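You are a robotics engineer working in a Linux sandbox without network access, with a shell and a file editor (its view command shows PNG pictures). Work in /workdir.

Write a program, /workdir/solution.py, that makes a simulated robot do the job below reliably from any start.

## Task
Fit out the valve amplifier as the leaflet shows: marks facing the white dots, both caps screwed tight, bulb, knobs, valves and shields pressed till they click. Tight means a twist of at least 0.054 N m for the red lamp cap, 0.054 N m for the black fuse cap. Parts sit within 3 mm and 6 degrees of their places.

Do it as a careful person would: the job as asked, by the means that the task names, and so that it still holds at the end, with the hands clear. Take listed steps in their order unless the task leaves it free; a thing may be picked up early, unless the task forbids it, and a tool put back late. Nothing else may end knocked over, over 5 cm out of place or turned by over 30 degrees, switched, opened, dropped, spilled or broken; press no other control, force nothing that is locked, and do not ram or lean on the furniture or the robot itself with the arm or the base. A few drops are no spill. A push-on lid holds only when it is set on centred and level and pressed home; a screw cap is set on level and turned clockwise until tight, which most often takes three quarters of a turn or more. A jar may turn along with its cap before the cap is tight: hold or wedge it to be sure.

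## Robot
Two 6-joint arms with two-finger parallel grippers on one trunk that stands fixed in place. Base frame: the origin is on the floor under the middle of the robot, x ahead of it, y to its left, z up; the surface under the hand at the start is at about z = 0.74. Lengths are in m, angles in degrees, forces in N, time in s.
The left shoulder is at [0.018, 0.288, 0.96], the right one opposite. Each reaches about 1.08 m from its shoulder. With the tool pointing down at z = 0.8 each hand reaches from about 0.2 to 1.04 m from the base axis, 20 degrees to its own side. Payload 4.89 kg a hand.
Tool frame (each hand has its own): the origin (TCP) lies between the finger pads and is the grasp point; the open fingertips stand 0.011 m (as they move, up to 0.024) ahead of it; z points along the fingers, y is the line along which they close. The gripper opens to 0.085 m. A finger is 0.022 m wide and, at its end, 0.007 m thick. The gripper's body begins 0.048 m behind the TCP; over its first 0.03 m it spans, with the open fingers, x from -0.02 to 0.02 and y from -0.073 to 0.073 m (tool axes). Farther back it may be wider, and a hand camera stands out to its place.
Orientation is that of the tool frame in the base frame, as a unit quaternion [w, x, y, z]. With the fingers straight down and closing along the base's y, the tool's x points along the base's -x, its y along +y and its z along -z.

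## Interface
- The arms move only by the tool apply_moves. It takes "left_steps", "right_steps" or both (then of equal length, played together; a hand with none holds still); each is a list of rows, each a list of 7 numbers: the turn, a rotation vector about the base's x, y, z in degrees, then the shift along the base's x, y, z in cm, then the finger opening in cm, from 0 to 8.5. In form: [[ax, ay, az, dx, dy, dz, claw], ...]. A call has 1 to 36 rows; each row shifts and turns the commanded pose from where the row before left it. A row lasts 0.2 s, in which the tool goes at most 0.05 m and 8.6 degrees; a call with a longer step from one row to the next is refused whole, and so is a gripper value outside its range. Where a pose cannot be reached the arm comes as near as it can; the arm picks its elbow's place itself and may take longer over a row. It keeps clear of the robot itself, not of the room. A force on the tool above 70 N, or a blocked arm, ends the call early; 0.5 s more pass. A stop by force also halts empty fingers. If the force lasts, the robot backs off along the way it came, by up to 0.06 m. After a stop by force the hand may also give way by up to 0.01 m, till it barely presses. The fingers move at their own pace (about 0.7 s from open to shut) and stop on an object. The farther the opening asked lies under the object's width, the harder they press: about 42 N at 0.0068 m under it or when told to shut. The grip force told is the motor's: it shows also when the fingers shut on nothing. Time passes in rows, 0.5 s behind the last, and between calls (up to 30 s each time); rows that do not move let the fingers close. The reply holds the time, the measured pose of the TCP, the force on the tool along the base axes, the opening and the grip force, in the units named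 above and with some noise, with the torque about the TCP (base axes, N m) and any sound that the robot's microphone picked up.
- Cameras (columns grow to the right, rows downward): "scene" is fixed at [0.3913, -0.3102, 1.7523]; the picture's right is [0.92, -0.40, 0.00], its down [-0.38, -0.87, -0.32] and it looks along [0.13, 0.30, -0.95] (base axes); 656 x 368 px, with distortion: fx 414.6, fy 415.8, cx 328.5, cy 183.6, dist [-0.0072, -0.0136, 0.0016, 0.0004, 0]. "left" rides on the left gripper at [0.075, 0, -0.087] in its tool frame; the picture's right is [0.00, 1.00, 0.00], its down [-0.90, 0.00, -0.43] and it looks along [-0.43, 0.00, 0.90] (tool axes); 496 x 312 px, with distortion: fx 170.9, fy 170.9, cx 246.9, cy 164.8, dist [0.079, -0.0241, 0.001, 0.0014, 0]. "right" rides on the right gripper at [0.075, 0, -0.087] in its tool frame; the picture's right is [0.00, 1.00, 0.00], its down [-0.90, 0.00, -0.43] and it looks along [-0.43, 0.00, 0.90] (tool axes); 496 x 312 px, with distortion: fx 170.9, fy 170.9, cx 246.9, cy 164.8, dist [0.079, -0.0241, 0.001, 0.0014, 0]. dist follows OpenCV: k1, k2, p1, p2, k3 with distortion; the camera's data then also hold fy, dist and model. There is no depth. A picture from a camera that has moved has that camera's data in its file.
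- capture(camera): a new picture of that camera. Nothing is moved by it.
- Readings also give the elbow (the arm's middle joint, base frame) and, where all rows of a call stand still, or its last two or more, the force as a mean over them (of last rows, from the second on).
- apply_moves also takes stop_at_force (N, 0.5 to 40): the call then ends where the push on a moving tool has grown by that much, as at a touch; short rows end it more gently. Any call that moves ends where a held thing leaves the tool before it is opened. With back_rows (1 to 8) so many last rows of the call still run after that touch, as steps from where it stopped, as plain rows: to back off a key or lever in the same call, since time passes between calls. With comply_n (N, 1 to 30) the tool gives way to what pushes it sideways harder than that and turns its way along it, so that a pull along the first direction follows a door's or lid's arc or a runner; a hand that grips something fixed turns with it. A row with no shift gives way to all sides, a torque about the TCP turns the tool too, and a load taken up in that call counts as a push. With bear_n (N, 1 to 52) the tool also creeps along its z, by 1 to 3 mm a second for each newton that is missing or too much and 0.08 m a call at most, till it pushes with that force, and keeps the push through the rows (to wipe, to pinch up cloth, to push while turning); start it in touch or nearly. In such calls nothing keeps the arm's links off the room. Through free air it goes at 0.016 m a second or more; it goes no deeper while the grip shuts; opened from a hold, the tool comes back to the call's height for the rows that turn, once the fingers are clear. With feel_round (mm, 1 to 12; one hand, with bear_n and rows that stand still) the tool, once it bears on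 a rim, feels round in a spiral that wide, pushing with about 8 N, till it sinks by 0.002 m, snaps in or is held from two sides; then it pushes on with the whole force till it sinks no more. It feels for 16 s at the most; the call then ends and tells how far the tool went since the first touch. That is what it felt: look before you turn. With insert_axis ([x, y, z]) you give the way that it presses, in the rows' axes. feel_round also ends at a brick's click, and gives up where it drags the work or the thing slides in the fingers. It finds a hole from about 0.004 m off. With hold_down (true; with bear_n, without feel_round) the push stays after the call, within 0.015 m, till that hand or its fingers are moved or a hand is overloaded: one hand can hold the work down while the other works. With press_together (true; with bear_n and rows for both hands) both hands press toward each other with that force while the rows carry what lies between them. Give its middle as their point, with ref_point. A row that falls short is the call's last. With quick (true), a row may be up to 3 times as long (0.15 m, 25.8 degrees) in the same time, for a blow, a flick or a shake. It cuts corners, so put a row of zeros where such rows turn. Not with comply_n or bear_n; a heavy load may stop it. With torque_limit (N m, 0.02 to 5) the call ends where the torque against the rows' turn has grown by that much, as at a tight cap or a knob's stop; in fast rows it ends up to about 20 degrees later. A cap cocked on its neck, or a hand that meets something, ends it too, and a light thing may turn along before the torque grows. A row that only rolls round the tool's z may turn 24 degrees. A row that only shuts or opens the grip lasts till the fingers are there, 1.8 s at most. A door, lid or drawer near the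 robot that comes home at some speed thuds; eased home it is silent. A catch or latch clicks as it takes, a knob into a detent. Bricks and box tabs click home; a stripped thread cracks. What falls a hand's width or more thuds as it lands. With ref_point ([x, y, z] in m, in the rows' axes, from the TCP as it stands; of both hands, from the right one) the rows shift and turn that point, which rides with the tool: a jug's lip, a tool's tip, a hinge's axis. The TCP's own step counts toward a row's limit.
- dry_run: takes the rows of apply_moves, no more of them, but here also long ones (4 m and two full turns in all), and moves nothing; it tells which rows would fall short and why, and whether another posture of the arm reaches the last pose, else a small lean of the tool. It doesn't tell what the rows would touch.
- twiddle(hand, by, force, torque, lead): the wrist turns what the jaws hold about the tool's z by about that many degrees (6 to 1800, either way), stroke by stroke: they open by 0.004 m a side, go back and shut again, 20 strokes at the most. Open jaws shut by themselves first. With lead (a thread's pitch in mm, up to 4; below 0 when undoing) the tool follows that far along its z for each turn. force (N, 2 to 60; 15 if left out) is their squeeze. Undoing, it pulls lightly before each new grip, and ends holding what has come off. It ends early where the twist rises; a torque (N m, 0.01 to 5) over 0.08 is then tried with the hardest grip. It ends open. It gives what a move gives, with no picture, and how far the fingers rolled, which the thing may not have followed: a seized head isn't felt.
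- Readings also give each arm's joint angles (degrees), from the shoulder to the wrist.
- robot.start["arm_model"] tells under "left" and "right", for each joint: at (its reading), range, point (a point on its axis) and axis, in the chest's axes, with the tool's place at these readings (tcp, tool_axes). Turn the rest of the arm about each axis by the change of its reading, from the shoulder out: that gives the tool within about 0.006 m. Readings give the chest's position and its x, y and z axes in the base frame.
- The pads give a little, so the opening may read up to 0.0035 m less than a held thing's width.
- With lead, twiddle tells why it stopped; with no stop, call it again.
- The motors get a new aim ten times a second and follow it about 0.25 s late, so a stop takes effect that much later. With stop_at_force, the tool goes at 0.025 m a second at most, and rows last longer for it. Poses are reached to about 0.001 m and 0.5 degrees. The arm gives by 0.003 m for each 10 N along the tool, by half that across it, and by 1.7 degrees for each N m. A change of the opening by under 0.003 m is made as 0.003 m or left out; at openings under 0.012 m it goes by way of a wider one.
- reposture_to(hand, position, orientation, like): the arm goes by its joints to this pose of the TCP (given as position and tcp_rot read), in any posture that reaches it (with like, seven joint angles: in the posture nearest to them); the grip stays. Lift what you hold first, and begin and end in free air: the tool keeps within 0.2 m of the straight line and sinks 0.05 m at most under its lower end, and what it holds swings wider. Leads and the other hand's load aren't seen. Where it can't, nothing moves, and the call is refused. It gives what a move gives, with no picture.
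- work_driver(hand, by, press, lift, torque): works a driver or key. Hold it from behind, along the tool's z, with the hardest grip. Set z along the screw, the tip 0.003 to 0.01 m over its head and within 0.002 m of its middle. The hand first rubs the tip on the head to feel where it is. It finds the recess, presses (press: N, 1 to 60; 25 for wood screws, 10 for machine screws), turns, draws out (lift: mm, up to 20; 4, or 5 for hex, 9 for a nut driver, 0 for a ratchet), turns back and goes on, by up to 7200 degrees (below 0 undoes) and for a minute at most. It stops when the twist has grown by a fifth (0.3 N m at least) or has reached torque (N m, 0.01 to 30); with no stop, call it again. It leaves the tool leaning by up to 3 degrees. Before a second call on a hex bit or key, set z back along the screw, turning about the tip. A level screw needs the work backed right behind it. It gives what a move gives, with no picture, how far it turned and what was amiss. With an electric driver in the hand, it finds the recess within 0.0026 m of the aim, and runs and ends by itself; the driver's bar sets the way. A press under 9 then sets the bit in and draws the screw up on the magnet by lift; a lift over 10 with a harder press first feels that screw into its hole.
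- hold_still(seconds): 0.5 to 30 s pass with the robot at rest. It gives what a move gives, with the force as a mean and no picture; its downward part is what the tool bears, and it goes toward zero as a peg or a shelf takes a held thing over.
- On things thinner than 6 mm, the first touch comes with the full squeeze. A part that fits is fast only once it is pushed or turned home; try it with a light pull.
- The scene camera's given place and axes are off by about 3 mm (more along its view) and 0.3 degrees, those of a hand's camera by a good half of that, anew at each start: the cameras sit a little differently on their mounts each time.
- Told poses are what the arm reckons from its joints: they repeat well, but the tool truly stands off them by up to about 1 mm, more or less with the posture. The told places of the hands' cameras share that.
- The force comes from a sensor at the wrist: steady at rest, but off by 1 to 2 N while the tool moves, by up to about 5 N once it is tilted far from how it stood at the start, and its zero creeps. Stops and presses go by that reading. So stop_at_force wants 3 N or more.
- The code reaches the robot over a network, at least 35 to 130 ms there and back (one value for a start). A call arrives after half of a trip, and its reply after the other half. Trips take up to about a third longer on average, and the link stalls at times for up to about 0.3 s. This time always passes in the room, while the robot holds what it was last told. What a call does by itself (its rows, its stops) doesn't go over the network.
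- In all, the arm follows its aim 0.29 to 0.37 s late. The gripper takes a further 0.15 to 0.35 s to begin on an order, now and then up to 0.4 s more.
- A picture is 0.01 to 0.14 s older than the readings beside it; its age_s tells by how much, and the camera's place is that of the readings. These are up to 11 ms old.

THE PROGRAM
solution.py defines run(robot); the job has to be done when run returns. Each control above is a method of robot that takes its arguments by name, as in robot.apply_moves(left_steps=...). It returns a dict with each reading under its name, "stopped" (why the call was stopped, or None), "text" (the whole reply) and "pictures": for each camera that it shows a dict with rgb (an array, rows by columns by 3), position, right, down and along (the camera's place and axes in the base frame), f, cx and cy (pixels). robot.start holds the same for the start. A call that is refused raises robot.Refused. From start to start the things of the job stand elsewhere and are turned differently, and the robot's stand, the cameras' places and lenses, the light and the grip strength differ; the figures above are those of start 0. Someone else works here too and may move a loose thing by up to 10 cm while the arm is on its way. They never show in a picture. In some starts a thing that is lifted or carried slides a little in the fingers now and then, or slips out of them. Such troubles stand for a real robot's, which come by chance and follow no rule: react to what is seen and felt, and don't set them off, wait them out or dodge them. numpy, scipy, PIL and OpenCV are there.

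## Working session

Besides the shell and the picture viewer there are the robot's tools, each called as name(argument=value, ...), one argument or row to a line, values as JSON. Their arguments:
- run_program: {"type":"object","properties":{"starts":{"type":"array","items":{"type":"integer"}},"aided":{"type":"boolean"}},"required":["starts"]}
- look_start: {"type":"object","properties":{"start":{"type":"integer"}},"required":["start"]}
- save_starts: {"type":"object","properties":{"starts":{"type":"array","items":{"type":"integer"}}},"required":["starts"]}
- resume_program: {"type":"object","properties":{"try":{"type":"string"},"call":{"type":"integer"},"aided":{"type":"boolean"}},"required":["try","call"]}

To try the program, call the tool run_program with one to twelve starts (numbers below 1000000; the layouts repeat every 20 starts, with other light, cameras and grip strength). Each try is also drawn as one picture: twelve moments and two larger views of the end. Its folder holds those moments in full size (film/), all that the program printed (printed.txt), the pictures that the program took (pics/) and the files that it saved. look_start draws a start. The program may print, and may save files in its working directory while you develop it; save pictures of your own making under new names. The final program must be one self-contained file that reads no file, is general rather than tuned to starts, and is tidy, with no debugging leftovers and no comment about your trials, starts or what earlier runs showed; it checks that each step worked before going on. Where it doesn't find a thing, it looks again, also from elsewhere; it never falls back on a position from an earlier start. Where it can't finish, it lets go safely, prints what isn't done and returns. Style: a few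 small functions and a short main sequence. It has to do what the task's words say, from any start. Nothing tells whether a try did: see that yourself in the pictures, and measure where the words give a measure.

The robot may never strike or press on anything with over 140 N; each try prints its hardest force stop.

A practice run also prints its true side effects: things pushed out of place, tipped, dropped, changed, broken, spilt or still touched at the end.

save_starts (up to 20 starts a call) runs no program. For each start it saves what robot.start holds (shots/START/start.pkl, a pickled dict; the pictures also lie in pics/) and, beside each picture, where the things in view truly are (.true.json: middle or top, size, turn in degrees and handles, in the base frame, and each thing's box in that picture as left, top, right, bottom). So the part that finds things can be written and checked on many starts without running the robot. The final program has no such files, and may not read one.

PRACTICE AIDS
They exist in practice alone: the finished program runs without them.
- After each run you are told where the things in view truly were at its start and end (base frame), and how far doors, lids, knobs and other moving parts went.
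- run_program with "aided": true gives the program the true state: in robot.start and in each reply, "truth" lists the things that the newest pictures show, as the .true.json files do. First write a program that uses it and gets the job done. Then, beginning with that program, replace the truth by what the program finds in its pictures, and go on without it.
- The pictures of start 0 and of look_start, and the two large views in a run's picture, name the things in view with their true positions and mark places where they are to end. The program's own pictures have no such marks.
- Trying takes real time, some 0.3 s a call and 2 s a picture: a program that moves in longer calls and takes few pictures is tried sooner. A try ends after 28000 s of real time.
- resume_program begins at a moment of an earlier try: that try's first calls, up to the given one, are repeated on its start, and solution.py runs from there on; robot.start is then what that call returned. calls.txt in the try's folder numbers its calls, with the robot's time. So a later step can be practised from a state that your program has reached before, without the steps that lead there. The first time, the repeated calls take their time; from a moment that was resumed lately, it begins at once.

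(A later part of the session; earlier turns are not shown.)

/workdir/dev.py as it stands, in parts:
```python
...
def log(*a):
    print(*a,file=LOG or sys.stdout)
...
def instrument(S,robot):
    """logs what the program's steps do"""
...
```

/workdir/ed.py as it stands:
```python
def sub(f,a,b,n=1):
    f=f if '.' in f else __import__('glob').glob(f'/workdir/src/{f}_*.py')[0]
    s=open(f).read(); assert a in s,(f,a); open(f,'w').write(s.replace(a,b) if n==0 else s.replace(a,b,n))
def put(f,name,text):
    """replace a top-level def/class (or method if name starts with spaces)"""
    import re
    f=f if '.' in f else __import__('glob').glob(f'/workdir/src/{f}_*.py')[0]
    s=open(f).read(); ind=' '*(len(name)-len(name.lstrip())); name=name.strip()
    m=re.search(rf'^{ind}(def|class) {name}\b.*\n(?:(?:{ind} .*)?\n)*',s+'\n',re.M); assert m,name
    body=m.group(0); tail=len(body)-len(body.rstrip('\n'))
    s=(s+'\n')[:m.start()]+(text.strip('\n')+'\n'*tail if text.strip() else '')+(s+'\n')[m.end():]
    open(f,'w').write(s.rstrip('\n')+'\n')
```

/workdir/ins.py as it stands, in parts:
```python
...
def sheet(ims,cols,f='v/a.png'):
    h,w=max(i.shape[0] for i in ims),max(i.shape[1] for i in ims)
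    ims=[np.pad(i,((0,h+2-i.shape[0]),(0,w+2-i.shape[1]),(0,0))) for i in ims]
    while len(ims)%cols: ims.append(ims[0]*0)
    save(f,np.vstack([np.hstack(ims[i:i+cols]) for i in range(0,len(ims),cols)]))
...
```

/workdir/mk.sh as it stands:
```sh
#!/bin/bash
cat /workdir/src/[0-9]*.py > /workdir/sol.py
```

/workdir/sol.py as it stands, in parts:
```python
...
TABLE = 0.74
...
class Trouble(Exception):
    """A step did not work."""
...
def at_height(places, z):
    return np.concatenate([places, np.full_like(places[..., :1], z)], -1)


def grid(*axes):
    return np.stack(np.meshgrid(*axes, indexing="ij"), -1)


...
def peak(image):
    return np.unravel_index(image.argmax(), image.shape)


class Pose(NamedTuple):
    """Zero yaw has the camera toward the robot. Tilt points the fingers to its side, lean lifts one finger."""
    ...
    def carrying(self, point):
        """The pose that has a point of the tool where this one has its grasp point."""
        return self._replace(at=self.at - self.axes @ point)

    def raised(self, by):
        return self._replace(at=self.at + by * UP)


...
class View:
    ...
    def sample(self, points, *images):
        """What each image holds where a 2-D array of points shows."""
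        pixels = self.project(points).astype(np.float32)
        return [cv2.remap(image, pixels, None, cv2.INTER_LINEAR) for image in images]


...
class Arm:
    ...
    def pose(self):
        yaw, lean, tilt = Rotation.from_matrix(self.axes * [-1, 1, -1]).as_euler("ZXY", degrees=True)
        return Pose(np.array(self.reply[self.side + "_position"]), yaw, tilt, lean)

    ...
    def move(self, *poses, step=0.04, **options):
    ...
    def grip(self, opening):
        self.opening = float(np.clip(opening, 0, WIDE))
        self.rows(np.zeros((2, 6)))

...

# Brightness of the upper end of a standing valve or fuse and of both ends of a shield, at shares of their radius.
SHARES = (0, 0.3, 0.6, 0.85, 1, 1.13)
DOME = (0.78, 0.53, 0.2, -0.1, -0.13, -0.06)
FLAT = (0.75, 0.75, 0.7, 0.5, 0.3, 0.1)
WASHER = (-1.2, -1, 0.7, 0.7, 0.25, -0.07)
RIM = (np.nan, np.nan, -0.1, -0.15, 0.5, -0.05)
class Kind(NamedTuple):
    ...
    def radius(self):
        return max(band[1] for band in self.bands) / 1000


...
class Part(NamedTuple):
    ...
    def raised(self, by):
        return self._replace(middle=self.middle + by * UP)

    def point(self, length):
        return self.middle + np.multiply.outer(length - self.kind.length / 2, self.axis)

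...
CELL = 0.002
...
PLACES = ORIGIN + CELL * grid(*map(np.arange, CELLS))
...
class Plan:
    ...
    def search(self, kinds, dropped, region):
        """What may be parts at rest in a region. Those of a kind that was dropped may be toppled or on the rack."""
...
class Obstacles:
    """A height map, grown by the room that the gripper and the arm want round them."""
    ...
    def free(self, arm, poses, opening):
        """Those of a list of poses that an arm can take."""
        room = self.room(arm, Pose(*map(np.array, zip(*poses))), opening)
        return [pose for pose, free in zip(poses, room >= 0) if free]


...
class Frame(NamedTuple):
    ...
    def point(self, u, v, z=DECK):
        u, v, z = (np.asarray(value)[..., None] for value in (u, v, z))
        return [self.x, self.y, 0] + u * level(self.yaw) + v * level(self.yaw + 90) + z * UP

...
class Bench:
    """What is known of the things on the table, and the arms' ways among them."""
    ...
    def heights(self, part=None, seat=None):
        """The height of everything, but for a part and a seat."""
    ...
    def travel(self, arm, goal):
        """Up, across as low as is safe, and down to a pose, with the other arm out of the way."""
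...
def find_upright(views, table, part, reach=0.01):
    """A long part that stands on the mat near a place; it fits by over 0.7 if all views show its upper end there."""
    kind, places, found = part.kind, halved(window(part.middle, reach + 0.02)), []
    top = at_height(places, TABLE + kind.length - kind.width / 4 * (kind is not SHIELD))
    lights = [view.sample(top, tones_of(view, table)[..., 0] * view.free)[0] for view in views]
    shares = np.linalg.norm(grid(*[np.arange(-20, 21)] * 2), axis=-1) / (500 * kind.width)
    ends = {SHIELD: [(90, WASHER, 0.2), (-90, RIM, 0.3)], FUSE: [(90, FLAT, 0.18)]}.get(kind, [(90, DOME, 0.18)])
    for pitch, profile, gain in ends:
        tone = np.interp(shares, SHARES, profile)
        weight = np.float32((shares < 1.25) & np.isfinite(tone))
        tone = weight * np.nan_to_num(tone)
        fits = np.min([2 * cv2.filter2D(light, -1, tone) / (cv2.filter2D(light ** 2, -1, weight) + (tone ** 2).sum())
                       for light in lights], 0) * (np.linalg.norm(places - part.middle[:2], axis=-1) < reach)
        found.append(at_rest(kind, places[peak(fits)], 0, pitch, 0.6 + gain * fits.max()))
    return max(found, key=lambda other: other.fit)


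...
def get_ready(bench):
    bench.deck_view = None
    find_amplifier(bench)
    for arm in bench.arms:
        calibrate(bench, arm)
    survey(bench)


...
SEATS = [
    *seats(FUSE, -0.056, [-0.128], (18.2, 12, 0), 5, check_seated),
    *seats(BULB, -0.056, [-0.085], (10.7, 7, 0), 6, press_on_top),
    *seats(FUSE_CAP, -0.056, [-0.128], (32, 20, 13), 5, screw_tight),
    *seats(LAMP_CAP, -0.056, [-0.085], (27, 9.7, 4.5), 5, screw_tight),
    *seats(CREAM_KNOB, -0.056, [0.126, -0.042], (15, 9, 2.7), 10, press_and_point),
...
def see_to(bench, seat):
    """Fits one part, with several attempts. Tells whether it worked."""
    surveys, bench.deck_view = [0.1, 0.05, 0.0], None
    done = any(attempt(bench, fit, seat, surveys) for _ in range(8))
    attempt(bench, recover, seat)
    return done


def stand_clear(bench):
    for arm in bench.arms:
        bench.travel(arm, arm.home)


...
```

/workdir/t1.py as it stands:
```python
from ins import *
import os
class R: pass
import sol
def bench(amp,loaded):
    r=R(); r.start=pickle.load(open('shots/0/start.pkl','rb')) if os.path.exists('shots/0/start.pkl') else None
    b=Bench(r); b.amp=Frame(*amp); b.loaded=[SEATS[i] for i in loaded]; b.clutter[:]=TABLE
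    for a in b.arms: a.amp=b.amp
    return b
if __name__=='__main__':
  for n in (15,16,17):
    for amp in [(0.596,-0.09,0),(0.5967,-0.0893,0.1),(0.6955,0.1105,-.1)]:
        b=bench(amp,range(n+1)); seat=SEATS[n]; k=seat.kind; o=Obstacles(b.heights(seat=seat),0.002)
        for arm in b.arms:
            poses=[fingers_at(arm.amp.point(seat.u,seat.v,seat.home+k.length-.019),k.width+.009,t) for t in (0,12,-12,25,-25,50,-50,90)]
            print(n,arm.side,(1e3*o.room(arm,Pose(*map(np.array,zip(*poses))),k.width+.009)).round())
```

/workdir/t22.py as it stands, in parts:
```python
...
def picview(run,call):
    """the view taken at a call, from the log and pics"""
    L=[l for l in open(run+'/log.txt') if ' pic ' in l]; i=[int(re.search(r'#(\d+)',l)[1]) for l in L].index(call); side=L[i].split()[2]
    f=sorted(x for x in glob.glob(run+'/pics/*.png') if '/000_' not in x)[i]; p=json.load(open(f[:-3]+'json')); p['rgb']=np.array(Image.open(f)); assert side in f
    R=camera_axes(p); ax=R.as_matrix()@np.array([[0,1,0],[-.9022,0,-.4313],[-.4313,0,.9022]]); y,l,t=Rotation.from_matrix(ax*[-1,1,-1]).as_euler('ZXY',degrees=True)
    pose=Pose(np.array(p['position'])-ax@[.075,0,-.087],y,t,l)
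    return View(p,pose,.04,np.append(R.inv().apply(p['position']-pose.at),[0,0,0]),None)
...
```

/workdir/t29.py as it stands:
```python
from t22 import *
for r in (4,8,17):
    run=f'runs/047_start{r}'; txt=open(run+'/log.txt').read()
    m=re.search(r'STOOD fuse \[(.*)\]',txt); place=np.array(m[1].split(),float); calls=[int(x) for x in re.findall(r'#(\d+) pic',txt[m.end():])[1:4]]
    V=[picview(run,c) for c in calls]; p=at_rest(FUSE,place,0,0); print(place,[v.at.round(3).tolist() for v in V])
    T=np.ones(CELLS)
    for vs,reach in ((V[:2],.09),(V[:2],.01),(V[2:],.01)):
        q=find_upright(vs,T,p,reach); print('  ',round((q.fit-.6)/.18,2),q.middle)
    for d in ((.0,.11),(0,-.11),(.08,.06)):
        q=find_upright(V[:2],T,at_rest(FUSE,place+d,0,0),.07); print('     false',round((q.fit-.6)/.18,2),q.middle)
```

```bash
cd /workdir && python - <<'E'
from ed import *
sub('2','FLAT = (0.75, 0.75, 0.7, 0.5, 0.3, 0.1)\n','SPOT = (0.75, 0.65, 0.05, -0.05, -0.05, -0.05)\n')
sub('2','''# Brightness of the upper end of a standing valve or fuse and of both ends of a shield, at shares of their radius.''','''# Brightness of the upper end of a standing valve or fuse and of both ends of a shield, at shares of their
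# radius (of 8 mm for the fuse).''')
sub('4','FLAT','SPOT')
sub('4','/ (500 * kind.width)','/ max(500 * kind.width, 8)')
E
./mk.sh; python t29.py; cat > t30.py <<'E'
from t22 import *
ims=[]
for r in (4,8,17):
    run=f'runs/047_start{r}'; txt=open(run+'/log.txt').read()
    m=re.search(r'STOOD fuse \[(.*)\]',txt); place=np.array(m[1].split(),float); calls=[int(x) for x in re.findall(r'#(\d+) pic',txt[m.end():])[1:4]]
    ims+=[picview(run,c).sample(at_height(place+grid(*[np.linspace(.025,-.025,200)]*2),TABLE+.03),picview(run,c).rgb)[0] for c in calls]
sheet(ims,3)
E
python t30.py
```

```text
[ 0.506 -0.094] [[0.507, -0.065, 0.991], [0.508, -0.135, 0.991], [0.508, -0.1, 0.911]]
   0.81 [ 0.5035 -0.0955  0.756 ]
   0.81 [ 0.5035 -0.0955  0.756 ]
   0.8 [ 0.5035 -0.0945  0.756 ]
     false 0.52 [ 0.4455 -0.0065  0.756 ]
     false 0.44 [ 0.5125 -0.2645  0.756 ]
     false 0.57 [ 0.6275 -0.0705  0.756 ]
[0.496 0.002] [[0.502, 0.042, 0.99], [0.504, -0.028, 0.991], [0.502, 0.007, 0.91]]
   0.42 [ 0.4645 -0.0775  0.756 ]
   0.4 [4.955e-01 5.000e-04 7.560e-01]
   0.77 [ 4.935e-01 -5.000e-04  7.560e-01]
     false 0.35 [0.4825 0.0705 0.756 ]
     false 0.5 [ 0.4635 -0.1655  0.756 ]
     false 0.31 [0.6355 0.0595 0.756 ]
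[0.446 0.014] [[0.441, 0.048, 0.99], [0.442, -0.02, 0.991], [0.441, 0.013, 0.912]]
   0.87 [0.4435 0.0145 0.756 ]
   0.87 [0.4435 0.0145 0.756 ]
   0.71 [0.4435 0.0165 0.756 ]
     false 0.2 [0.4615 0.0715 0.756 ]
     false 0.55 [ 0.4975 -0.1055  0.756 ]
     false 0.54 [0.5245 0.1235 0.756 ]
```

View /workdir/v/a.png

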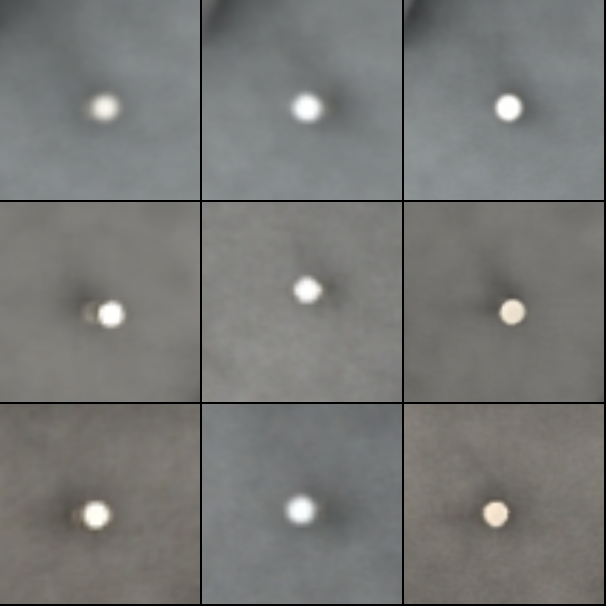

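```bash
cd /workdir && python - <<'E'
from ed import *
sub('4','(90, SPOT, 0.18)','(90, SPOT, 0.16)')
E
./mk.sh; cat > fuse_exp.py <<'E'
import sys; sys.path.insert(0,'/workdir')
import dev, sol, numpy as np, pickle
from sol import *
from up_exp import stand
def lay(b,arm):
    g=arm.held; H=b.heights(); cl=CELL*cv2.distanceTransform(b.table*(H<TABLE+.001),cv2.DIST_L2,3)
    merit=cl.clip(0,.05)-.05*np.linalg.norm(PLACES-b.amp.point(-.13,np.random.uniform(-.2,.2))[:2],axis=-1); o=Obstacles(H,.004)
    for _ in range(30):
        place=PLACES[peak(merit)]; merit[np.linalg.norm(PLACES-place,axis=-1)<.02]=-1
        for home in o.free(arm,[Pose(at_height(place,TABLE+.008),y,t).carrying(g.foot) for y in np.random.uniform(-90,90,8) for t in (-30,30)],.03):
            b.travel(arm,home.raised(.002)); w=arm.opening; arm.grip(arm.width+.02); arm.move(arm.pose.raised(.07),step=.015); arm.grip(w); dev.log('LAID',g.part.kind.name,place); raise Trouble('test drop')
def run(robot):
    spy=dev.instrument(sol,robot); S=sol; b=Bench(spy); S.get_ready(b); si=S.set_in; todo=[lay,stand]
    def set_in(b,arm,seat):
        if todo: todo.pop()(b,arm)
        return si(b,arm,seat)
    S.set_in=set_in
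    print([S.see_to(b,SEATS[n]) for n in (0,)]); S.stand_clear(b)
E
cp fuse_exp.py solution.py
```

```text
(no output)
```

run_program(
  starts=[4,8,17],
  aided=true,
)

```text
start 4: the program ran to its end; ended at 362 s after 149 calls; force stops 0; side effects: none; picture: runs/048_start4/film.png
truly, at the start (base frame, m): mains fuse middle [0.841, -0.315, 0.761], turned -65.0 degrees; small valve middle [0.756, 0.329, 0.75], turned 173.0 degrees; valve shield middle [0.555, -0.06, 0.755], turned -101.0 degrees; small valve middle [0.721, 0.349, 0.75], turned -116.0 degrees; valve shield middle [0.61, -0.239, 0.755], turned 155.0 degrees; small valve middle [0.79, 0.266, 0.75], turned 108.0 degrees; valve shield middle [0.83, -0.054, 0.755], turned -86.0 degrees; power valve middle [0.472, 0.015, 0.755], turned -59.0 degrees; power valve middle [0.525, 0.267, 0.756], turned -107.0 degrees; rectifier valve middle [0.504, 0.17, 0.756], turned -84.0 degrees; cream amplifier knob middle [0.508, -0.275, 0.749], turned 157.0 degrees; black amplifier knob middle [0.556, 0.028, 0.749], turned -29.0 degrees; black amplifier knob middle [0.849, 0.061, 0.749], turned -177.0 degrees; black amplifier knob middle [0.491, -0.18, 0.749], turned 137.0 degrees; cream amplifier knob middle [0.768, -0.261, 0.749], turned -123.0 degrees; pilot bulb middle [0.605, -0.335, 0.745], turned -38.0 degrees
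truly, at the end (base frame, m): mains fuse middle [0.64, -0.168, 0.806], turned 85.0 degrees; small valve middle [0.756, 0.329, 0.75], turned 173.0 degrees; valve shield middle [0.555, -0.06, 0.755], turned -101.0 degrees; small valve middle [0.721, 0.349, 0.75], turned -116.0 degrees; valve shield middle [0.61, -0.239, 0.755], turned 155.0 degrees; small valve middle [0.79, 0.266, 0.75], turned 108.0 degrees; valve shield middle [0.83, -0.054, 0.755], turned -86.0 degrees; power valve middle [0.472, 0.015, 0.755], turned -59.0 degrees; power valve middle [0.525, 0.267, 0.756], turned -107.0 degrees; rectifier valve middle [0.504, 0.17, 0.756], turned -84.0 degrees; cream amplifier knob middle [0.508, -0.275, 0.749], turned 157.0 degrees; black amplifier knob middle [0.556, 0.028, 0.749], turned -29.0 degrees; black amplifier knob middle [0.849, 0.061, 0.749], turned -177.0 degrees; black amplifier knob middle [0.491, -0.18, 0.749], turned 137.0 degrees; cream amplifier knob middle [0.768, -0.261, 0.749], turned -123.0 degrees; pilot bulb middle [0.605, -0.335, 0.745], turned -38.0 degrees
[True]

start 8: the program ran to its end; ended at 2680 s after 1072 calls; force stops 0; side effects: amp fuse is still touched; picture: runs/048_start8/film.png
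truly, at the start (base frame, m): mains fuse middle [0.679, -0.178, 0.761], turned -92.0 degrees; small valve middle [0.439, 0.329, 0.75], turned 146.0 degrees; valve shield middle [0.491, 0.095, 0.755], turned 174.0 degrees; small valve middle [0.776, 0.379, 0.75], turned 55.0 degrees; valve shield middle [0.6, -0.125, 0.755], turned -175.0 degrees; small valve middle [0.542, 0.444, 0.75], turned 155.0 degrees; valve shield middle [0.734, -0.102, 0.755], turned -10.0 degrees; power valve middle [0.465, 0.383, 0.756], turned 130.0 degrees; power valve middle [0.711, 0.466, 0.756], turned 142.0 degrees; rectifier valve middle [0.481, 0.222, 0.756], turned 6.0 degrees; cream amplifier knob middle [0.543, -0.127, 0.749], turned -133.0 degrees; black amplifier knob middle [0.514, 0.161, 0.749], turned 122.0 degrees; black amplifier knob middle [0.459, -0.04, 0.749], turned 95.0 degrees; black amplifier knob middle [0.773, 0.101, 0.749], turned 76.0 degrees; cream amplifier knob middle [0.464, -0.086, 0.749], turned -163.0 degrees; pilot bulb middle [0.77, -0.007, 0.745], turned 39.0 degrees
truly, at the end (base frame, m): mains fuse middle [0.279, 0.818, 1.031], turned -90.0 degrees; small valve middle [0.439, 0.329, 0.75], turned 146.0 degrees; valve shield middle [0.491, 0.095, 0.755], turned 174.0 degrees; small valve middle [0.776, 0.379, 0.75], turned 55.0 degrees; valve shield middle [0.6, -0.125, 0.755], turned -175.0 degrees; small valve middle [0.542, 0.444, 0.75], turned 155.0 degrees; valve shield middle [0.734, -0.102, 0.755], turned -10.0 degrees; power valve middle [0.465, 0.383, 0.756], turned 130.0 degrees; power valve middle [0.711, 0.466, 0.756], turned 142.0 degrees; rectifier valve middle [0.481, 0.222, 0.756], turned 6.0 degrees; cream amplifier knob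 middle [0.543, -0.127, 0.749], turned -133.0 degrees; black amplifier knob middle [0.514, 0.161, 0.749], turned 122.0 degrees; black amplifier knob middle [0.459, -0.04, 0.749], turned 95.0 degrees; black amplifier knob middle [0.773, 0.101, 0.749], turned 76.0 degrees; cream amplifier knob middle [0.464, -0.086, 0.749], turned -163.0 degrees; pilot bulb middle [0.77, -0.007, 0.745], turned 39.0 degrees
truly, parts that move: brown flat box right lid wing turns from 90 (shut) to 0 (open) degrees: 0 at the start, 0 to 0 on the way, 0 at the end
Trouble: the arm was stopped on its way: stopped in row 20 (left hand): the held thing left the tool; the commanded pose is now the measured one
Trouble: the arm was stopped on its way: stopped in row 11 (left hand): the held thing left the tool; the commanded pose is now the measured one
Trouble: no fuse could be picked up
Trouble: there is no room on the mat
[False]

start 17: the program ran to its end; ended at 495 s after 185 calls; force stops 0; side effects: none; picture: runs/048_start17/film.png
truly, at the start (base frame, m): mains fuse middle [0.629, -0.145, 0.761], turned -85.0 degrees; valve shield middle [0.436, -0.057, 0.755], turned 60.0 degrees; small valve middle [0.719, 0.126, 0.75], turned 91.0 degrees; valve shield middle [0.38, -0.221, 0.755], turned -147.0 degrees; small valve middle [0.555, 0.366, 0.751], turned 83.0 degrees; valve shield middle [0.535, -0.201, 0.755], turned 127.0 degrees; power valve middle [0.696, 0.364, 0.755], turned 104.0 degrees; power valve middle [0.747, 0.403, 0.756], turned -172.0 degrees; rectifier valve middle [0.44, 0.268, 0.756], turned 43.0 degrees; cream amplifier knob middle [0.737, -0.059, 0.749], turned -113.0 degrees; black amplifier knob middle [0.442, 0.114, 0.749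], turned 29.0 degrees; black amplifier knob middle [0.376, -0.143, 0.749], turned 73.0 degrees; black amplifier knob middle [0.447, 0.328, 0.749], turned 30.0 degrees; cream amplifier knob middle [0.424, -0.146, 0.749], turned 2.0 degrees; pilot bulb middle [0.512, -0.117, 0.745], turned -87.0 degrees; red lamp cap middle [0.701, -0.205, 0.75], turned -66.0 degrees
truly, at the end (base frame, m): small valve middle [0.764, 0.316, 0.75], turned -37.0 degrees; valve shield middle [0.436, -0.057, 0.755], turned 60.0 degrees; small valve middle [0.719, 0.126, 0.75], turned 91.0 degrees; valve shield middle [0.38, -0.221, 0.755], turned -147.0 degrees; small valve middle [0.555, 0.366, 0.751], turned 83.0 degrees; valve shield middle [0.535, -0.201, 0.755], turned 127.0 degrees; power valve middle [0.696, 0.364, 0.755], turned 104.0 degrees; power valve middle [0.747, 0.403, 0.756], turned -172.0 degrees; rectifier valve middle [0.44, 0.268, 0.756], turned 43.0 degrees; cream amplifier knob middle [0.737, -0.059, 0.749], turned -113.0 degrees; black amplifier knob middle [0.442, 0.114, 0.749], turned 29.0 degrees; black amplifier knob middle [0.376, -0.143, 0.749], turned 73.0 degrees; black amplifier knob middle [0.447, 0.328, 0.749], turned 30.0 degrees; cream amplifier knob middle [0.424, -0.146, 0.749], turned 2.0 degrees; pilot bulb middle [0.512, -0.117, 0.745], turned -87.0 degrees; red lamp cap middle [0.701, -0.205, 0.75], turned -66.0 degrees
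Trouble: the arm was stopped on its way: stopped in row 15 (left hand): the held thing left the tool; the commanded pose is now the measured one
[True]
```

```bash
cd /workdir && for s in 4 8 17; do echo == $s; grep -v '^  #' runs/048_start$s/log.txt | sed -n '/^FIT/,$p' | grep -v -E "STAYS|LANDED|wood -> $|CAL|STRIPE|^SET \w+ ?\w* [lr] in[0-9.]*$|test drop" | cut -c1-150 | uniq | head -22; done
```

```text
== 4
FIT 0 fuse call 54 t 138.6
PICK right fuse [ 0.841 -0.315] h0 fit0.94 wood yaw22 tilt0 open21.2
HELD fuse 6.4 [ 0.2 -0.  44.6]
STOOD fuse [0.536 0.078]
INSPECT 4 fuse [0.566 0.066] h0 fit1.00 -> 
INSPECT 6 fuse [0.536 0.079] h0 fit0.72 -> fuse [0.536 0.078] h0 fit0.73 err[-0.5 -0.5] yaw-88.0
PICK left fuse [0.536 0.078] h0 fit0.73 yaw22 tilt0 open21.2
HELD fuse 6.4 [-0. -0. 45.]
LAID fuse [ 0.528 -0.114]
INSPECT 7 fuse [ 0.507 -0.106] h0 fit1.00 -> fuse [ 0.509 -0.107] h165 fit0.93 err[0.  0.9] yaw-105.0
PICK right fuse [ 0.509 -0.107] h165 fit0.93 yaw165 tilt45 open20.0
HELD fuse 6.0 [10.  -0.  42.4]
SET fuse r in12.0 touch[ 0.1 -0.6 17.3]T(0,0,18,1) bear5[ 0.  -0.5  8.3]T(0,0,9,1)
TIPS fuse touch -1.1 
DONE fuse
== 8
FIT 0 fuse call 52 t 132.8
PICK right fuse [ 0.68  -0.178] h0 fit0.95 wood yaw22 tilt0 open21.2
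HELD fuse 6.5 [-0.2 -0.  44.4]
STOOD fuse [0.458 0.16 ]
INSPECT 3 fuse [0.471 0.131] h0 fit1.00 -> 
INSPECT 5 fuse [0.456 0.16 ] h0 fit0.73 -> fuse [0.456 0.16 ] h0 fit0.73 err[ 0.5 -0.5] yaw-115.0
PICK left fuse [0.456 0.16 ] h0 fit0.73 yaw22 tilt0 open21.2
HELD fuse 6.1 [-0.1 -0.  44.8]
LAID fuse [0.498 0.012]
INSPECT 6 fuse [0.493 0.034] h0 fit1.00 -> fuse [0.492 0.033] h107 fit0.91 err[-0.   0.7] yaw-164.0
PICK left fuse [0.492 0.033] h107 fit0.91 yaw107 tilt0 open20.0
HELD fuse 6.1 [16.2 -0.  21.9]
LAY fuse
INSPECT 8 fuse [0.498 0.014] h180 fit1.00 -> fuse [0.499 0.014] h1 fit0.90 err[0.6 0.5] yaw-90.0
PICK left fuse [0.499 0.014] h1 fit0.90 yaw1 tilt0 open20.0
HELD fuse 6.1 [15.8  0.  21.8]
LAY fuse
INSPECT 9 fuse [0.498 0.014] h180 fit1.00 -> fuse [0.498 0.014] h1 fit0.90 err[0.1 0.5] yaw90.0
PICK left fuse [0.498 0.014] h1 fit0.90 yaw1 tilt0 open20.0
HELD fuse 6.1 [16.7  0.  22.6]
LAY fuse
INSPECT 10 fuse [0.498 0.014] h180 fit1.00 -> fuse [0.499 0.013] h1 fit0.90 err[0.8 0.5] yaw-90.0
== 17
FIT 0 fuse call 58 t 158.6
PICK right fuse [ 0.63  -0.145] h0 fit0.94 wood yaw22 tilt0 open21.2
HELD fuse 6.0 [ 0.3  0.  44.3]
STOOD fuse [0.452 0.064]
INSPECT 5 fuse [0.452 0.087] h0 fit1.00 -> 
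INSPECT 7 fuse [0.45  0.064] h0 fit0.73 -> fuse [0.45  0.064] h0 fit0.72 err[-0.5  0.5] yaw-108.0
PICK left fuse [0.45  0.064] h0 fit0.72 yaw22 tilt0 open21.2
HELD fuse 6.0 [-0.3  0.  44.1]
LAID fuse [0.448 0.024]
INSPECT 8 fuse [0.427 0.016] h0 fit1.00 -> fuse [0.429 0.018] h19 fit0.89 err[0.6 0.5] yaw-71.0
PICK left fuse [0.429 0.018] h19 fit0.89 yaw19 tilt0 open20.0
HELD fuse 6.0 [16.1 -0.  22.1]
LAY fuse
INSPECT 10 fuse [0.438 0.034] h180 fit1.00 -> fuse [0.438 0.033] h1 fit0.86 err[ 0.4 -0. ] yaw90.0
PICK left fuse [0.438 0.033] h1 fit0.86 yaw1 tilt0 open20.0
HELD fuse 6.0 [15.7  0.  21.8]
LAY fuse
SAYS Trouble: the arm was stopped on its way: stopped in row 15 (left hand): the held thing left the tool; the commanded pose is now the measured one 
INSPECT 11 fuse [0.439 0.033] h0 fit1.00 -> fuse [0.438 0.033] h113 fit0.92 err[-0.5  0. ] yaw23.0
PICK left fuse [0.438 0.033] h113 fit0.92 yaw113 tilt45 open20.0
HELD fuse 6.0 [10.7  0.  42.6]
SET fuse l in12.0 touch[0.4 0.  0. ]T(0,0,-0,180) bear5[ 0.4  0.1 -0.1]T(0,0,-0,180)
```

```bash
cd /workdir && wc -l src/*.py && grep -n "def oriented" -A32 src/4_find.py
```

```text
  277 src/1_base.py
  202 src/2_parts.py
  300 src/3_bench.py
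  238 src/4_find.py
  270 src/5_hands.py
  306 src/6_job.py
 1593 total
154:def oriented(bench, view, part):
155-    """A part with the heading that its outline does not tell. A dropped knob that shows no mark is upside down."""
156-    laid, backward = bench.laid, False
157-    if part.kind in KNOBS and abs(part.pitch) == 90 and not part.on_deck:
158-        mark = find_mark(view, part._replace(pitch=90))
159-        return part._replace(heading=mark or 0, pitch=-90 if mark is None and part.kind in bench.dropped else 90)
160-    if part.kind is SMALL and part.pitch == 0:
161-        backward = like_getter(view, part, -1) > like_getter(view, part, 1)
162-    if laid and part.kind is laid.kind and part.kind in (SHIELD, FUSE_CAP) and part.distance(laid.middle) < 0.05:
163-        backward = abs(wrap(part.heading - laid.heading)) > 90
164-    return part._replace(heading=wrap(part.heading + 180 * backward))
165-
166-
167-def inspect(bench, part, arm=None, reach=0.07):
168-    """Looks at a part from close above, and puts right what is known of it and its neighbours."""
169-    view = bench.look_down(part.middle, arm)
170-    if not view:
171-        return bench.remove(part)
172-    if part.stands:
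173-        found = [find_top(view, bench.table, other) if other.in_wood else find_upright([view], bench.table, other)
174-                 for other in bench.candidates if other.stands and other.overlaps(part)]
175-        bench.candidates = [other for other in bench.candidates if not (other.stands and other.overlaps(part))]
176-        bench.candidates += [other for other in found if other.fit > 0.7 and bench.misses(other) < 3]
177-    bench.take_in([view], part.middle, reach)
178-    bench.watched = arm or view.arm, part.middle
179-    bench.parts = [oriented(bench, view, other) if bench.watcher(other) else other for other in bench.parts]
180-
181-
182-def search_deck(bench, kind):
183-    """Looks whether a part has come to lie on the amplifier, by what has changed in the picture of it."""
184-    before, amp = bench.deck_view, bench.amp
185-    bench.travel(before.arm, before.pose)
186-    places = amp.point(np.arange(-0.12, 0.11, 0.001)[:, None], np.arange(-0.18, 0.18, 0.001), DECK + kind.height + 0.001)
```

```bash
cd /workdir && cat src/6_job.py
```

```text
# ---------------------------------------------------------------- fitting

def foot_height(arm):
    return (arm.pose.at + arm.axes @ arm.held.foot)[2]


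def feel_length(arm, seat, above):
    """Touches a socket's rim with the valve in the hand, to learn how far that reaches out of the fingers."""
    arm.move(above._replace(at=above.at + 0.004 * above.axes[:, 1]))
    touched = arm.lower(0.012)
    error, part = foot_height(arm) - seat.clear, arm.held.part
    arm.move(arm.pose.raised(0.004))
    if not touched or abs(error) > 0.005:
        raise Trouble(f"the {seat.kind.name} has slid in the fingers")
    arm.held = arm.held._replace(part=part._replace(middle=part.middle - error * part.axis))
    return above.raised(error)


def set_in(bench, arm, seat):
    """Lowers the part in the hand into its seat, feeling round for the hole if need be."""
    home, part, name = seat_pose(arm.held, seat, Obstacles(bench.heights(seat=seat), 0)), arm.held.part, seat.kind.name
    if not home:
        raise Trouble(f"the {name} cannot reach its seat")
    above = home.raised(seat.clear - seat.home + 0.005)
    bench.travel(arm, above.raised(0.02))
    check_hold(arm)
    if arm.move(above, step=0.005, stop_at_force=6):
        raise Trouble(f"the {name} has slid in the fingers")
    if seat.kind in (SMALL, POWER, RECTIFIER):
        above = feel_length(arm, seat, above)
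        arm.move(above)
    arm.settle(above)
    arm.clicked = False
    arm.lower(foot_height(arm) - seat.home + 0.002)
    if seat.kind in (SHIELD, FUSE_CAP) and foot_height(arm) > seat.clear - 0.007:
        arm.held = arm.held._replace(part=part._replace(heading=part.heading + 180))
        raise Trouble(f"the {name} is the wrong way round")
    arm.bear(seat.push)
    for spiral in (3, 5):
        if foot_height(arm) > seat.inside and not arm.clicked:
            arm.bear(seat.push, feel_round=spiral)
    check_hold(arm)
    lowest = seat.home - (0.0005 if seat.finish is screw_tight else 0.005)
    if not arm.clicked and not lowest < foot_height(arm) < seat.inside:
        raise Trouble(f"the {name} does not go in")
    bench.loaded.append(seat)


def go_over(bench, arm, seat, tips, opening, turns=(0, 45, -45, 90, -90)):
    """Brings a hand upright over a seat with its fingertips at a height. Returns the arm that could."""
    if arm.held:
        let_go(arm)
    obstacles = Obstacles(bench.heights(seat=seat), 0.002)
    for arm in sorted(bench.arms, key=lambda other: other is not arm):
        poses = [fingers_at(arm.amp.point(seat.u, seat.v, tips), opening, arm.amp.yaw + turn) for turn in turns]
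        for pose in obstacles.free(arm, poses, opening):
            arm.opening, arm.clicked = opening, False
            bench.travel(arm, pose.raised(0.03))
            arm.settle(pose.raised(0.03))
            if arm.move(pose, step=0.005, stop_at_force=6):
                raise Trouble(f"the fingers met something over the {seat.kind.name}")
            arm.settle(pose)
            return arm
    raise Trouble(f"the seat of the {seat.kind.name} is out of reach")


def take_hold(bench, arm, seat):
    """Shuts the fingers on the part that should stand in a seat."""
    arm.grip(seat.kind.width - 0.007)
    if arm.width < seat.kind.width - 0.004:
        bench.loaded.remove(seat)
        raise Trouble(f"the {seat.kind.name} is not in its seat")


def touch_top(bench, arm, seat):
    """Puts shut fingertips on the part in a seat. Returns the arm."""
    top = seat.home + seat.kind.length
    arm = go_over(bench, arm, seat, top + seat.inside - seat.home + 0.005, 0)
    if not arm.lower(arm.tips - top + 0.006):
        bench.loaded.remove(seat)
        raise Trouble(f"the {seat.kind.name} is not in its seat")
    return arm


def check_height(arm, seat):
    proud = arm.tips - seat.home - seat.kind.length
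    arm.move(arm.pose.raised(0.02))
    if proud > 0.0015:
        raise Trouble(f"the {seat.kind.name} stands {1000 * proud:.0f} mm too high")


def check_seated(bench, arm, seat):
    check_height(touch_top(bench, arm, seat), seat)


def press_till_click(arm):
    for force in (15, 22, 30, 38):
        if not arm.clicked:
            arm.bear(force)


def press_on_top(bench, arm, seat):
    if not arm.clicked:
        arm = touch_top(bench, arm, seat)
        press_till_click(arm)
        check_height(arm, seat)
        if not arm.clicked:
            raise Trouble(f"the {seat.kind.name} did not click")


def press_in_hand(bench, arm, seat):
    """Presses home the part in the hand. One that does not click is kept hold of, to be taken out again."""
    if arm.held:
        press_till_click(arm)
        if not arm.clicked:
            bench.loaded.remove(seat)
            raise Trouble(f"the {seat.kind.name} did not click")
        let_go(arm)


def press_and_point(bench, arm, seat):
    """Presses a knob home, looks at its mark and turns that to the dot if need be."""
    kind = seat.kind
    press_in_hand(bench, arm, seat)
    for _ in range(3):
        view = bench.look_down(arm.amp.point(seat.u, seat.v), arm)
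        mark = view and find_mark(view, Part(kind, view.arm.amp.point(seat.u, seat.v, seat.home + kind.length / 2), 0, 90))
        if mark is None:
            raise Trouble(f"the mark of the {kind.name} is not seen")
        error = wrap(mark - arm.amp.yaw)
        if abs(error) < 3.5:
            return
        flats = sorted(wrap(error + 22.5 + np.arange(0, 360, 45)), key=lambda turn: abs(turn - error / 2))
        arm = go_over(bench, arm, seat, seat.home + kind.hold + 0.002, kind.width + 0.009, flats)
        take_hold(bench, arm, seat)
        arm.turn_to(arm.pose.yaw - error)
        let_go(arm)
    raise Trouble(f"the {kind.name} does not point at its dot")


def twist(arm, torque):
    """Screws on the cap between the fingers. Tells whether it goes no farther under a torque."""
    for _ in range(4):
        reply = arm.call("twiddle", hand=arm.side, by=1300, force=15, torque=torque, lead=1)
        arm.opening = arm.width
        if "rose to the torque" in reply["text"] and reply["fingers rolled"] < 6:
            return True
    return False


def screw_tight(bench, arm, seat):
    """Screws a cap down gently, feels that it is down, and only then tightens it."""
    for torque in (0.07, 0.1):
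        arm = go_over(bench, arm, seat, seat.home + seat.kind.length - 0.012, seat.kind.width + 0.012)
        tight = twist(arm, torque)
        arm.move(arm.pose.raised(0.03), step=0.01)
        check_seated(bench, arm, seat)
    if not tight:
        raise Trouble(f"the {seat.kind.name} does not come tight")


def find_stripe(view, seat):
    """The heading of the white stripe on the base of the valve in a socket, if the camera sees it."""
    foot = view.arm.amp.point(seat.u, seat.v)
    angles = heading(view.at - foot) + np.arange(-80, 81.0)
    points = foot + 0.016 * level(angles) + np.linspace(0.025, 0.042, 12)[:, None, None] * UP
    white = np.median(view.sample(points, np.log(view.rgb.min(-1) + 12))[0], 0)
    ridge = white[16:-16] - np.maximum(white[:-32], white[32:])
    if ridge.max() < 0.35 or not 15 < ridge.argmax() < len(ridge) - 16:
        return None
    return np.average(angles[16:-16], weights=(ridge - 0.5 * ridge.max()).clip(0))


def seek_stripe(bench, arm, seat):
    """Takes the camera round a valve till it sees the stripe. One that it does not see is taken to be at the back."""
    for side in arm.amp.yaw + np.array([0, 60, 120, -60, -120, 180]):
        eye = arm.amp.point(seat.u, seat.v, DECK + 0.23) - 0.115 * level(side)
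        view = bench.look_from(eye, side + np.array([0, 30, -30]), [arm])
        stripe = view and find_stripe(view, seat)
        if stripe is not None:
            return stripe
    return arm.amp.yaw


def key_and_press(bench, arm, seat):
    """Turns a valve that stands loosely in its socket till its stripe faces the dot, and presses it home."""
    kind = seat.kind
    if arm.held:
        let_go(arm)
    if not amplifier_stays(bench):
        get_ready(bench)
    stripe = seek_stripe(bench, arm, seat)
    turns = stripe + 180 - arm.amp.yaw + np.array([0, 12, -12, 25, -25, 50, -50])
    arm = go_over(bench, arm, seat, seat.home + kind.length - 0.019, kind.width + 0.009, turns)
    take_hold(bench, arm, seat)
    for _ in range(4):
        arm.turn_to(arm.pose.yaw + arm.amp.yaw + 180 - stripe)
        stripe = find_stripe(arm.look(), seat)
        error = 180 if stripe is None else abs(wrap(arm.amp.yaw + 180 - stripe))
        if not 1.5 < error < 180:
            break
    if error > 2.5 or abs(wrap(arm.pose.yaw - arm.amp.yaw)) > 30:
        raise Trouble(f"the stripe of the {kind.name} does not face its dot yet")
    press_till_click(arm)
    let_go(arm)
    if not arm.clicked:
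        raise Trouble(f"the {kind.name} did not click")


# ---------------------------------------------------------------- the job

class Seat(NamedTuple):
    """A part's place. Its foot is free above clear, has entered below inside and ends at home."""
    kind: Kind
    u: float
    v: float
    clear: float
    inside: float
    home: float
    push: float
    finish: Callable

    def shares_place(self, other):
        return (self.u, self.v) == (other.u, other.v)


def seats(kind, u, vs, heights, push, finish):
    return [Seat(kind, u, v, *(DECK + height / 1000 for height in heights), push, finish) for v in vs]


SEATS = [
    *seats(FUSE, -0.056, [-0.128], (18.2, 12, 0), 5, check_seated),
    *seats(BULB, -0.056, [-0.085], (10.7, 7, 0), 6, press_on_top),
    *seats(FUSE_CAP, -0.056, [-0.128], (32, 20, 13), 5, screw_tight),
    *seats(LAMP_CAP, -0.056, [-0.085], (27, 9.7, 4.5), 5, screw_tight),
    *seats(CREAM_KNOB, -0.056, [0.126, -0.042], (15, 9, 2.7), 10, press_and_point),
    *seats(BLACK_KNOB, -0.056, [0.084, 0.042, 0], (15, 9, 2.7), 10, press_and_point),
    *seats(SMALL, 0, [0.124, 0.078, 0.032], (7, 5, 0.7), 17, press_in_hand),
    *seats(SHIELD, 0, [0.124, 0.078, 0.032], (54, 4.5, 0), 6, press_on_top),
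    *seats(RECTIFIER, 0, [-0.124], (12.2, 10, 0), 13, key_and_press),
    *seats(POWER, 0, [-0.071, -0.02], (12.2, 10, 0), 13, key_and_press),
]


def recover(bench, seat):
    """Gets the hands empty and clear after a step that went wrong, and looks for what fell."""
    fallen = None
    for arm in bench.arms:
        loose = arm.held and seat not in bench.loaded
        if loose and arm.holds:
            arm.move(arm.pose.raised(0.03), step=0.01)
            lay_aside(bench, arm)
        elif loose:
            fallen = at_rest(arm.held.part.kind, arm.pose.at, 0, arm.held.part.kind.pitch)
            bench.dropped.append(fallen.kind)
        if arm.held or arm.width > arm.opening + 0.002:
            let_go(arm)
    if bench.deck_view and seat not in bench.loaded:
        search_deck(bench, fallen.kind if fallen else seat.kind)
    if fallen:
        search_mat(bench, fallen)


def attempt(bench, step, *arguments):
    """Tells whether a step went through, and says why if not."""
    try:
        step(bench, *arguments)
        return True
    except (Trouble, ValueError, cv2.error, bench.arms[0].robot.Refused) as trouble:
        print(f"Trouble: {trouble}")
        return False


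def fit(bench, seat, surveys):
    recover(bench, seat)
    if not amplifier_stays(bench):
        get_ready(bench)
    if seat not in bench.loaded:
        bench.worker = fetch(bench, seat, surveys)
        set_in(bench, bench.worker, seat)
    seat.finish(bench, bench.worker, seat)


def see_to(bench, seat):
    """Fits one part, with several attempts. Tells whether it worked."""
    surveys, bench.deck_view = [0.1, 0.05, 0.0], None
    done = any(attempt(bench, fit, seat, surveys) for _ in range(8))
    attempt(bench, recover, seat)
    return done


def stand_clear(bench):
    for arm in bench.arms:
        bench.travel(arm, arm.home)


def run(robot):
    bench, undone = Bench(robot), []
    ready = any(attempt(bench, get_ready) for _ in range(3))
    for seat in SEATS:
        if not ready or any(map(seat.shares_place, undone)) or not see_to(bench, seat):
            undone.append(seat)
    attempt(bench, stand_clear)
    print("Not done: " + ", ".join(seat.kind.name for seat in undone) if undone else "The amplifier is fitted out.")
```

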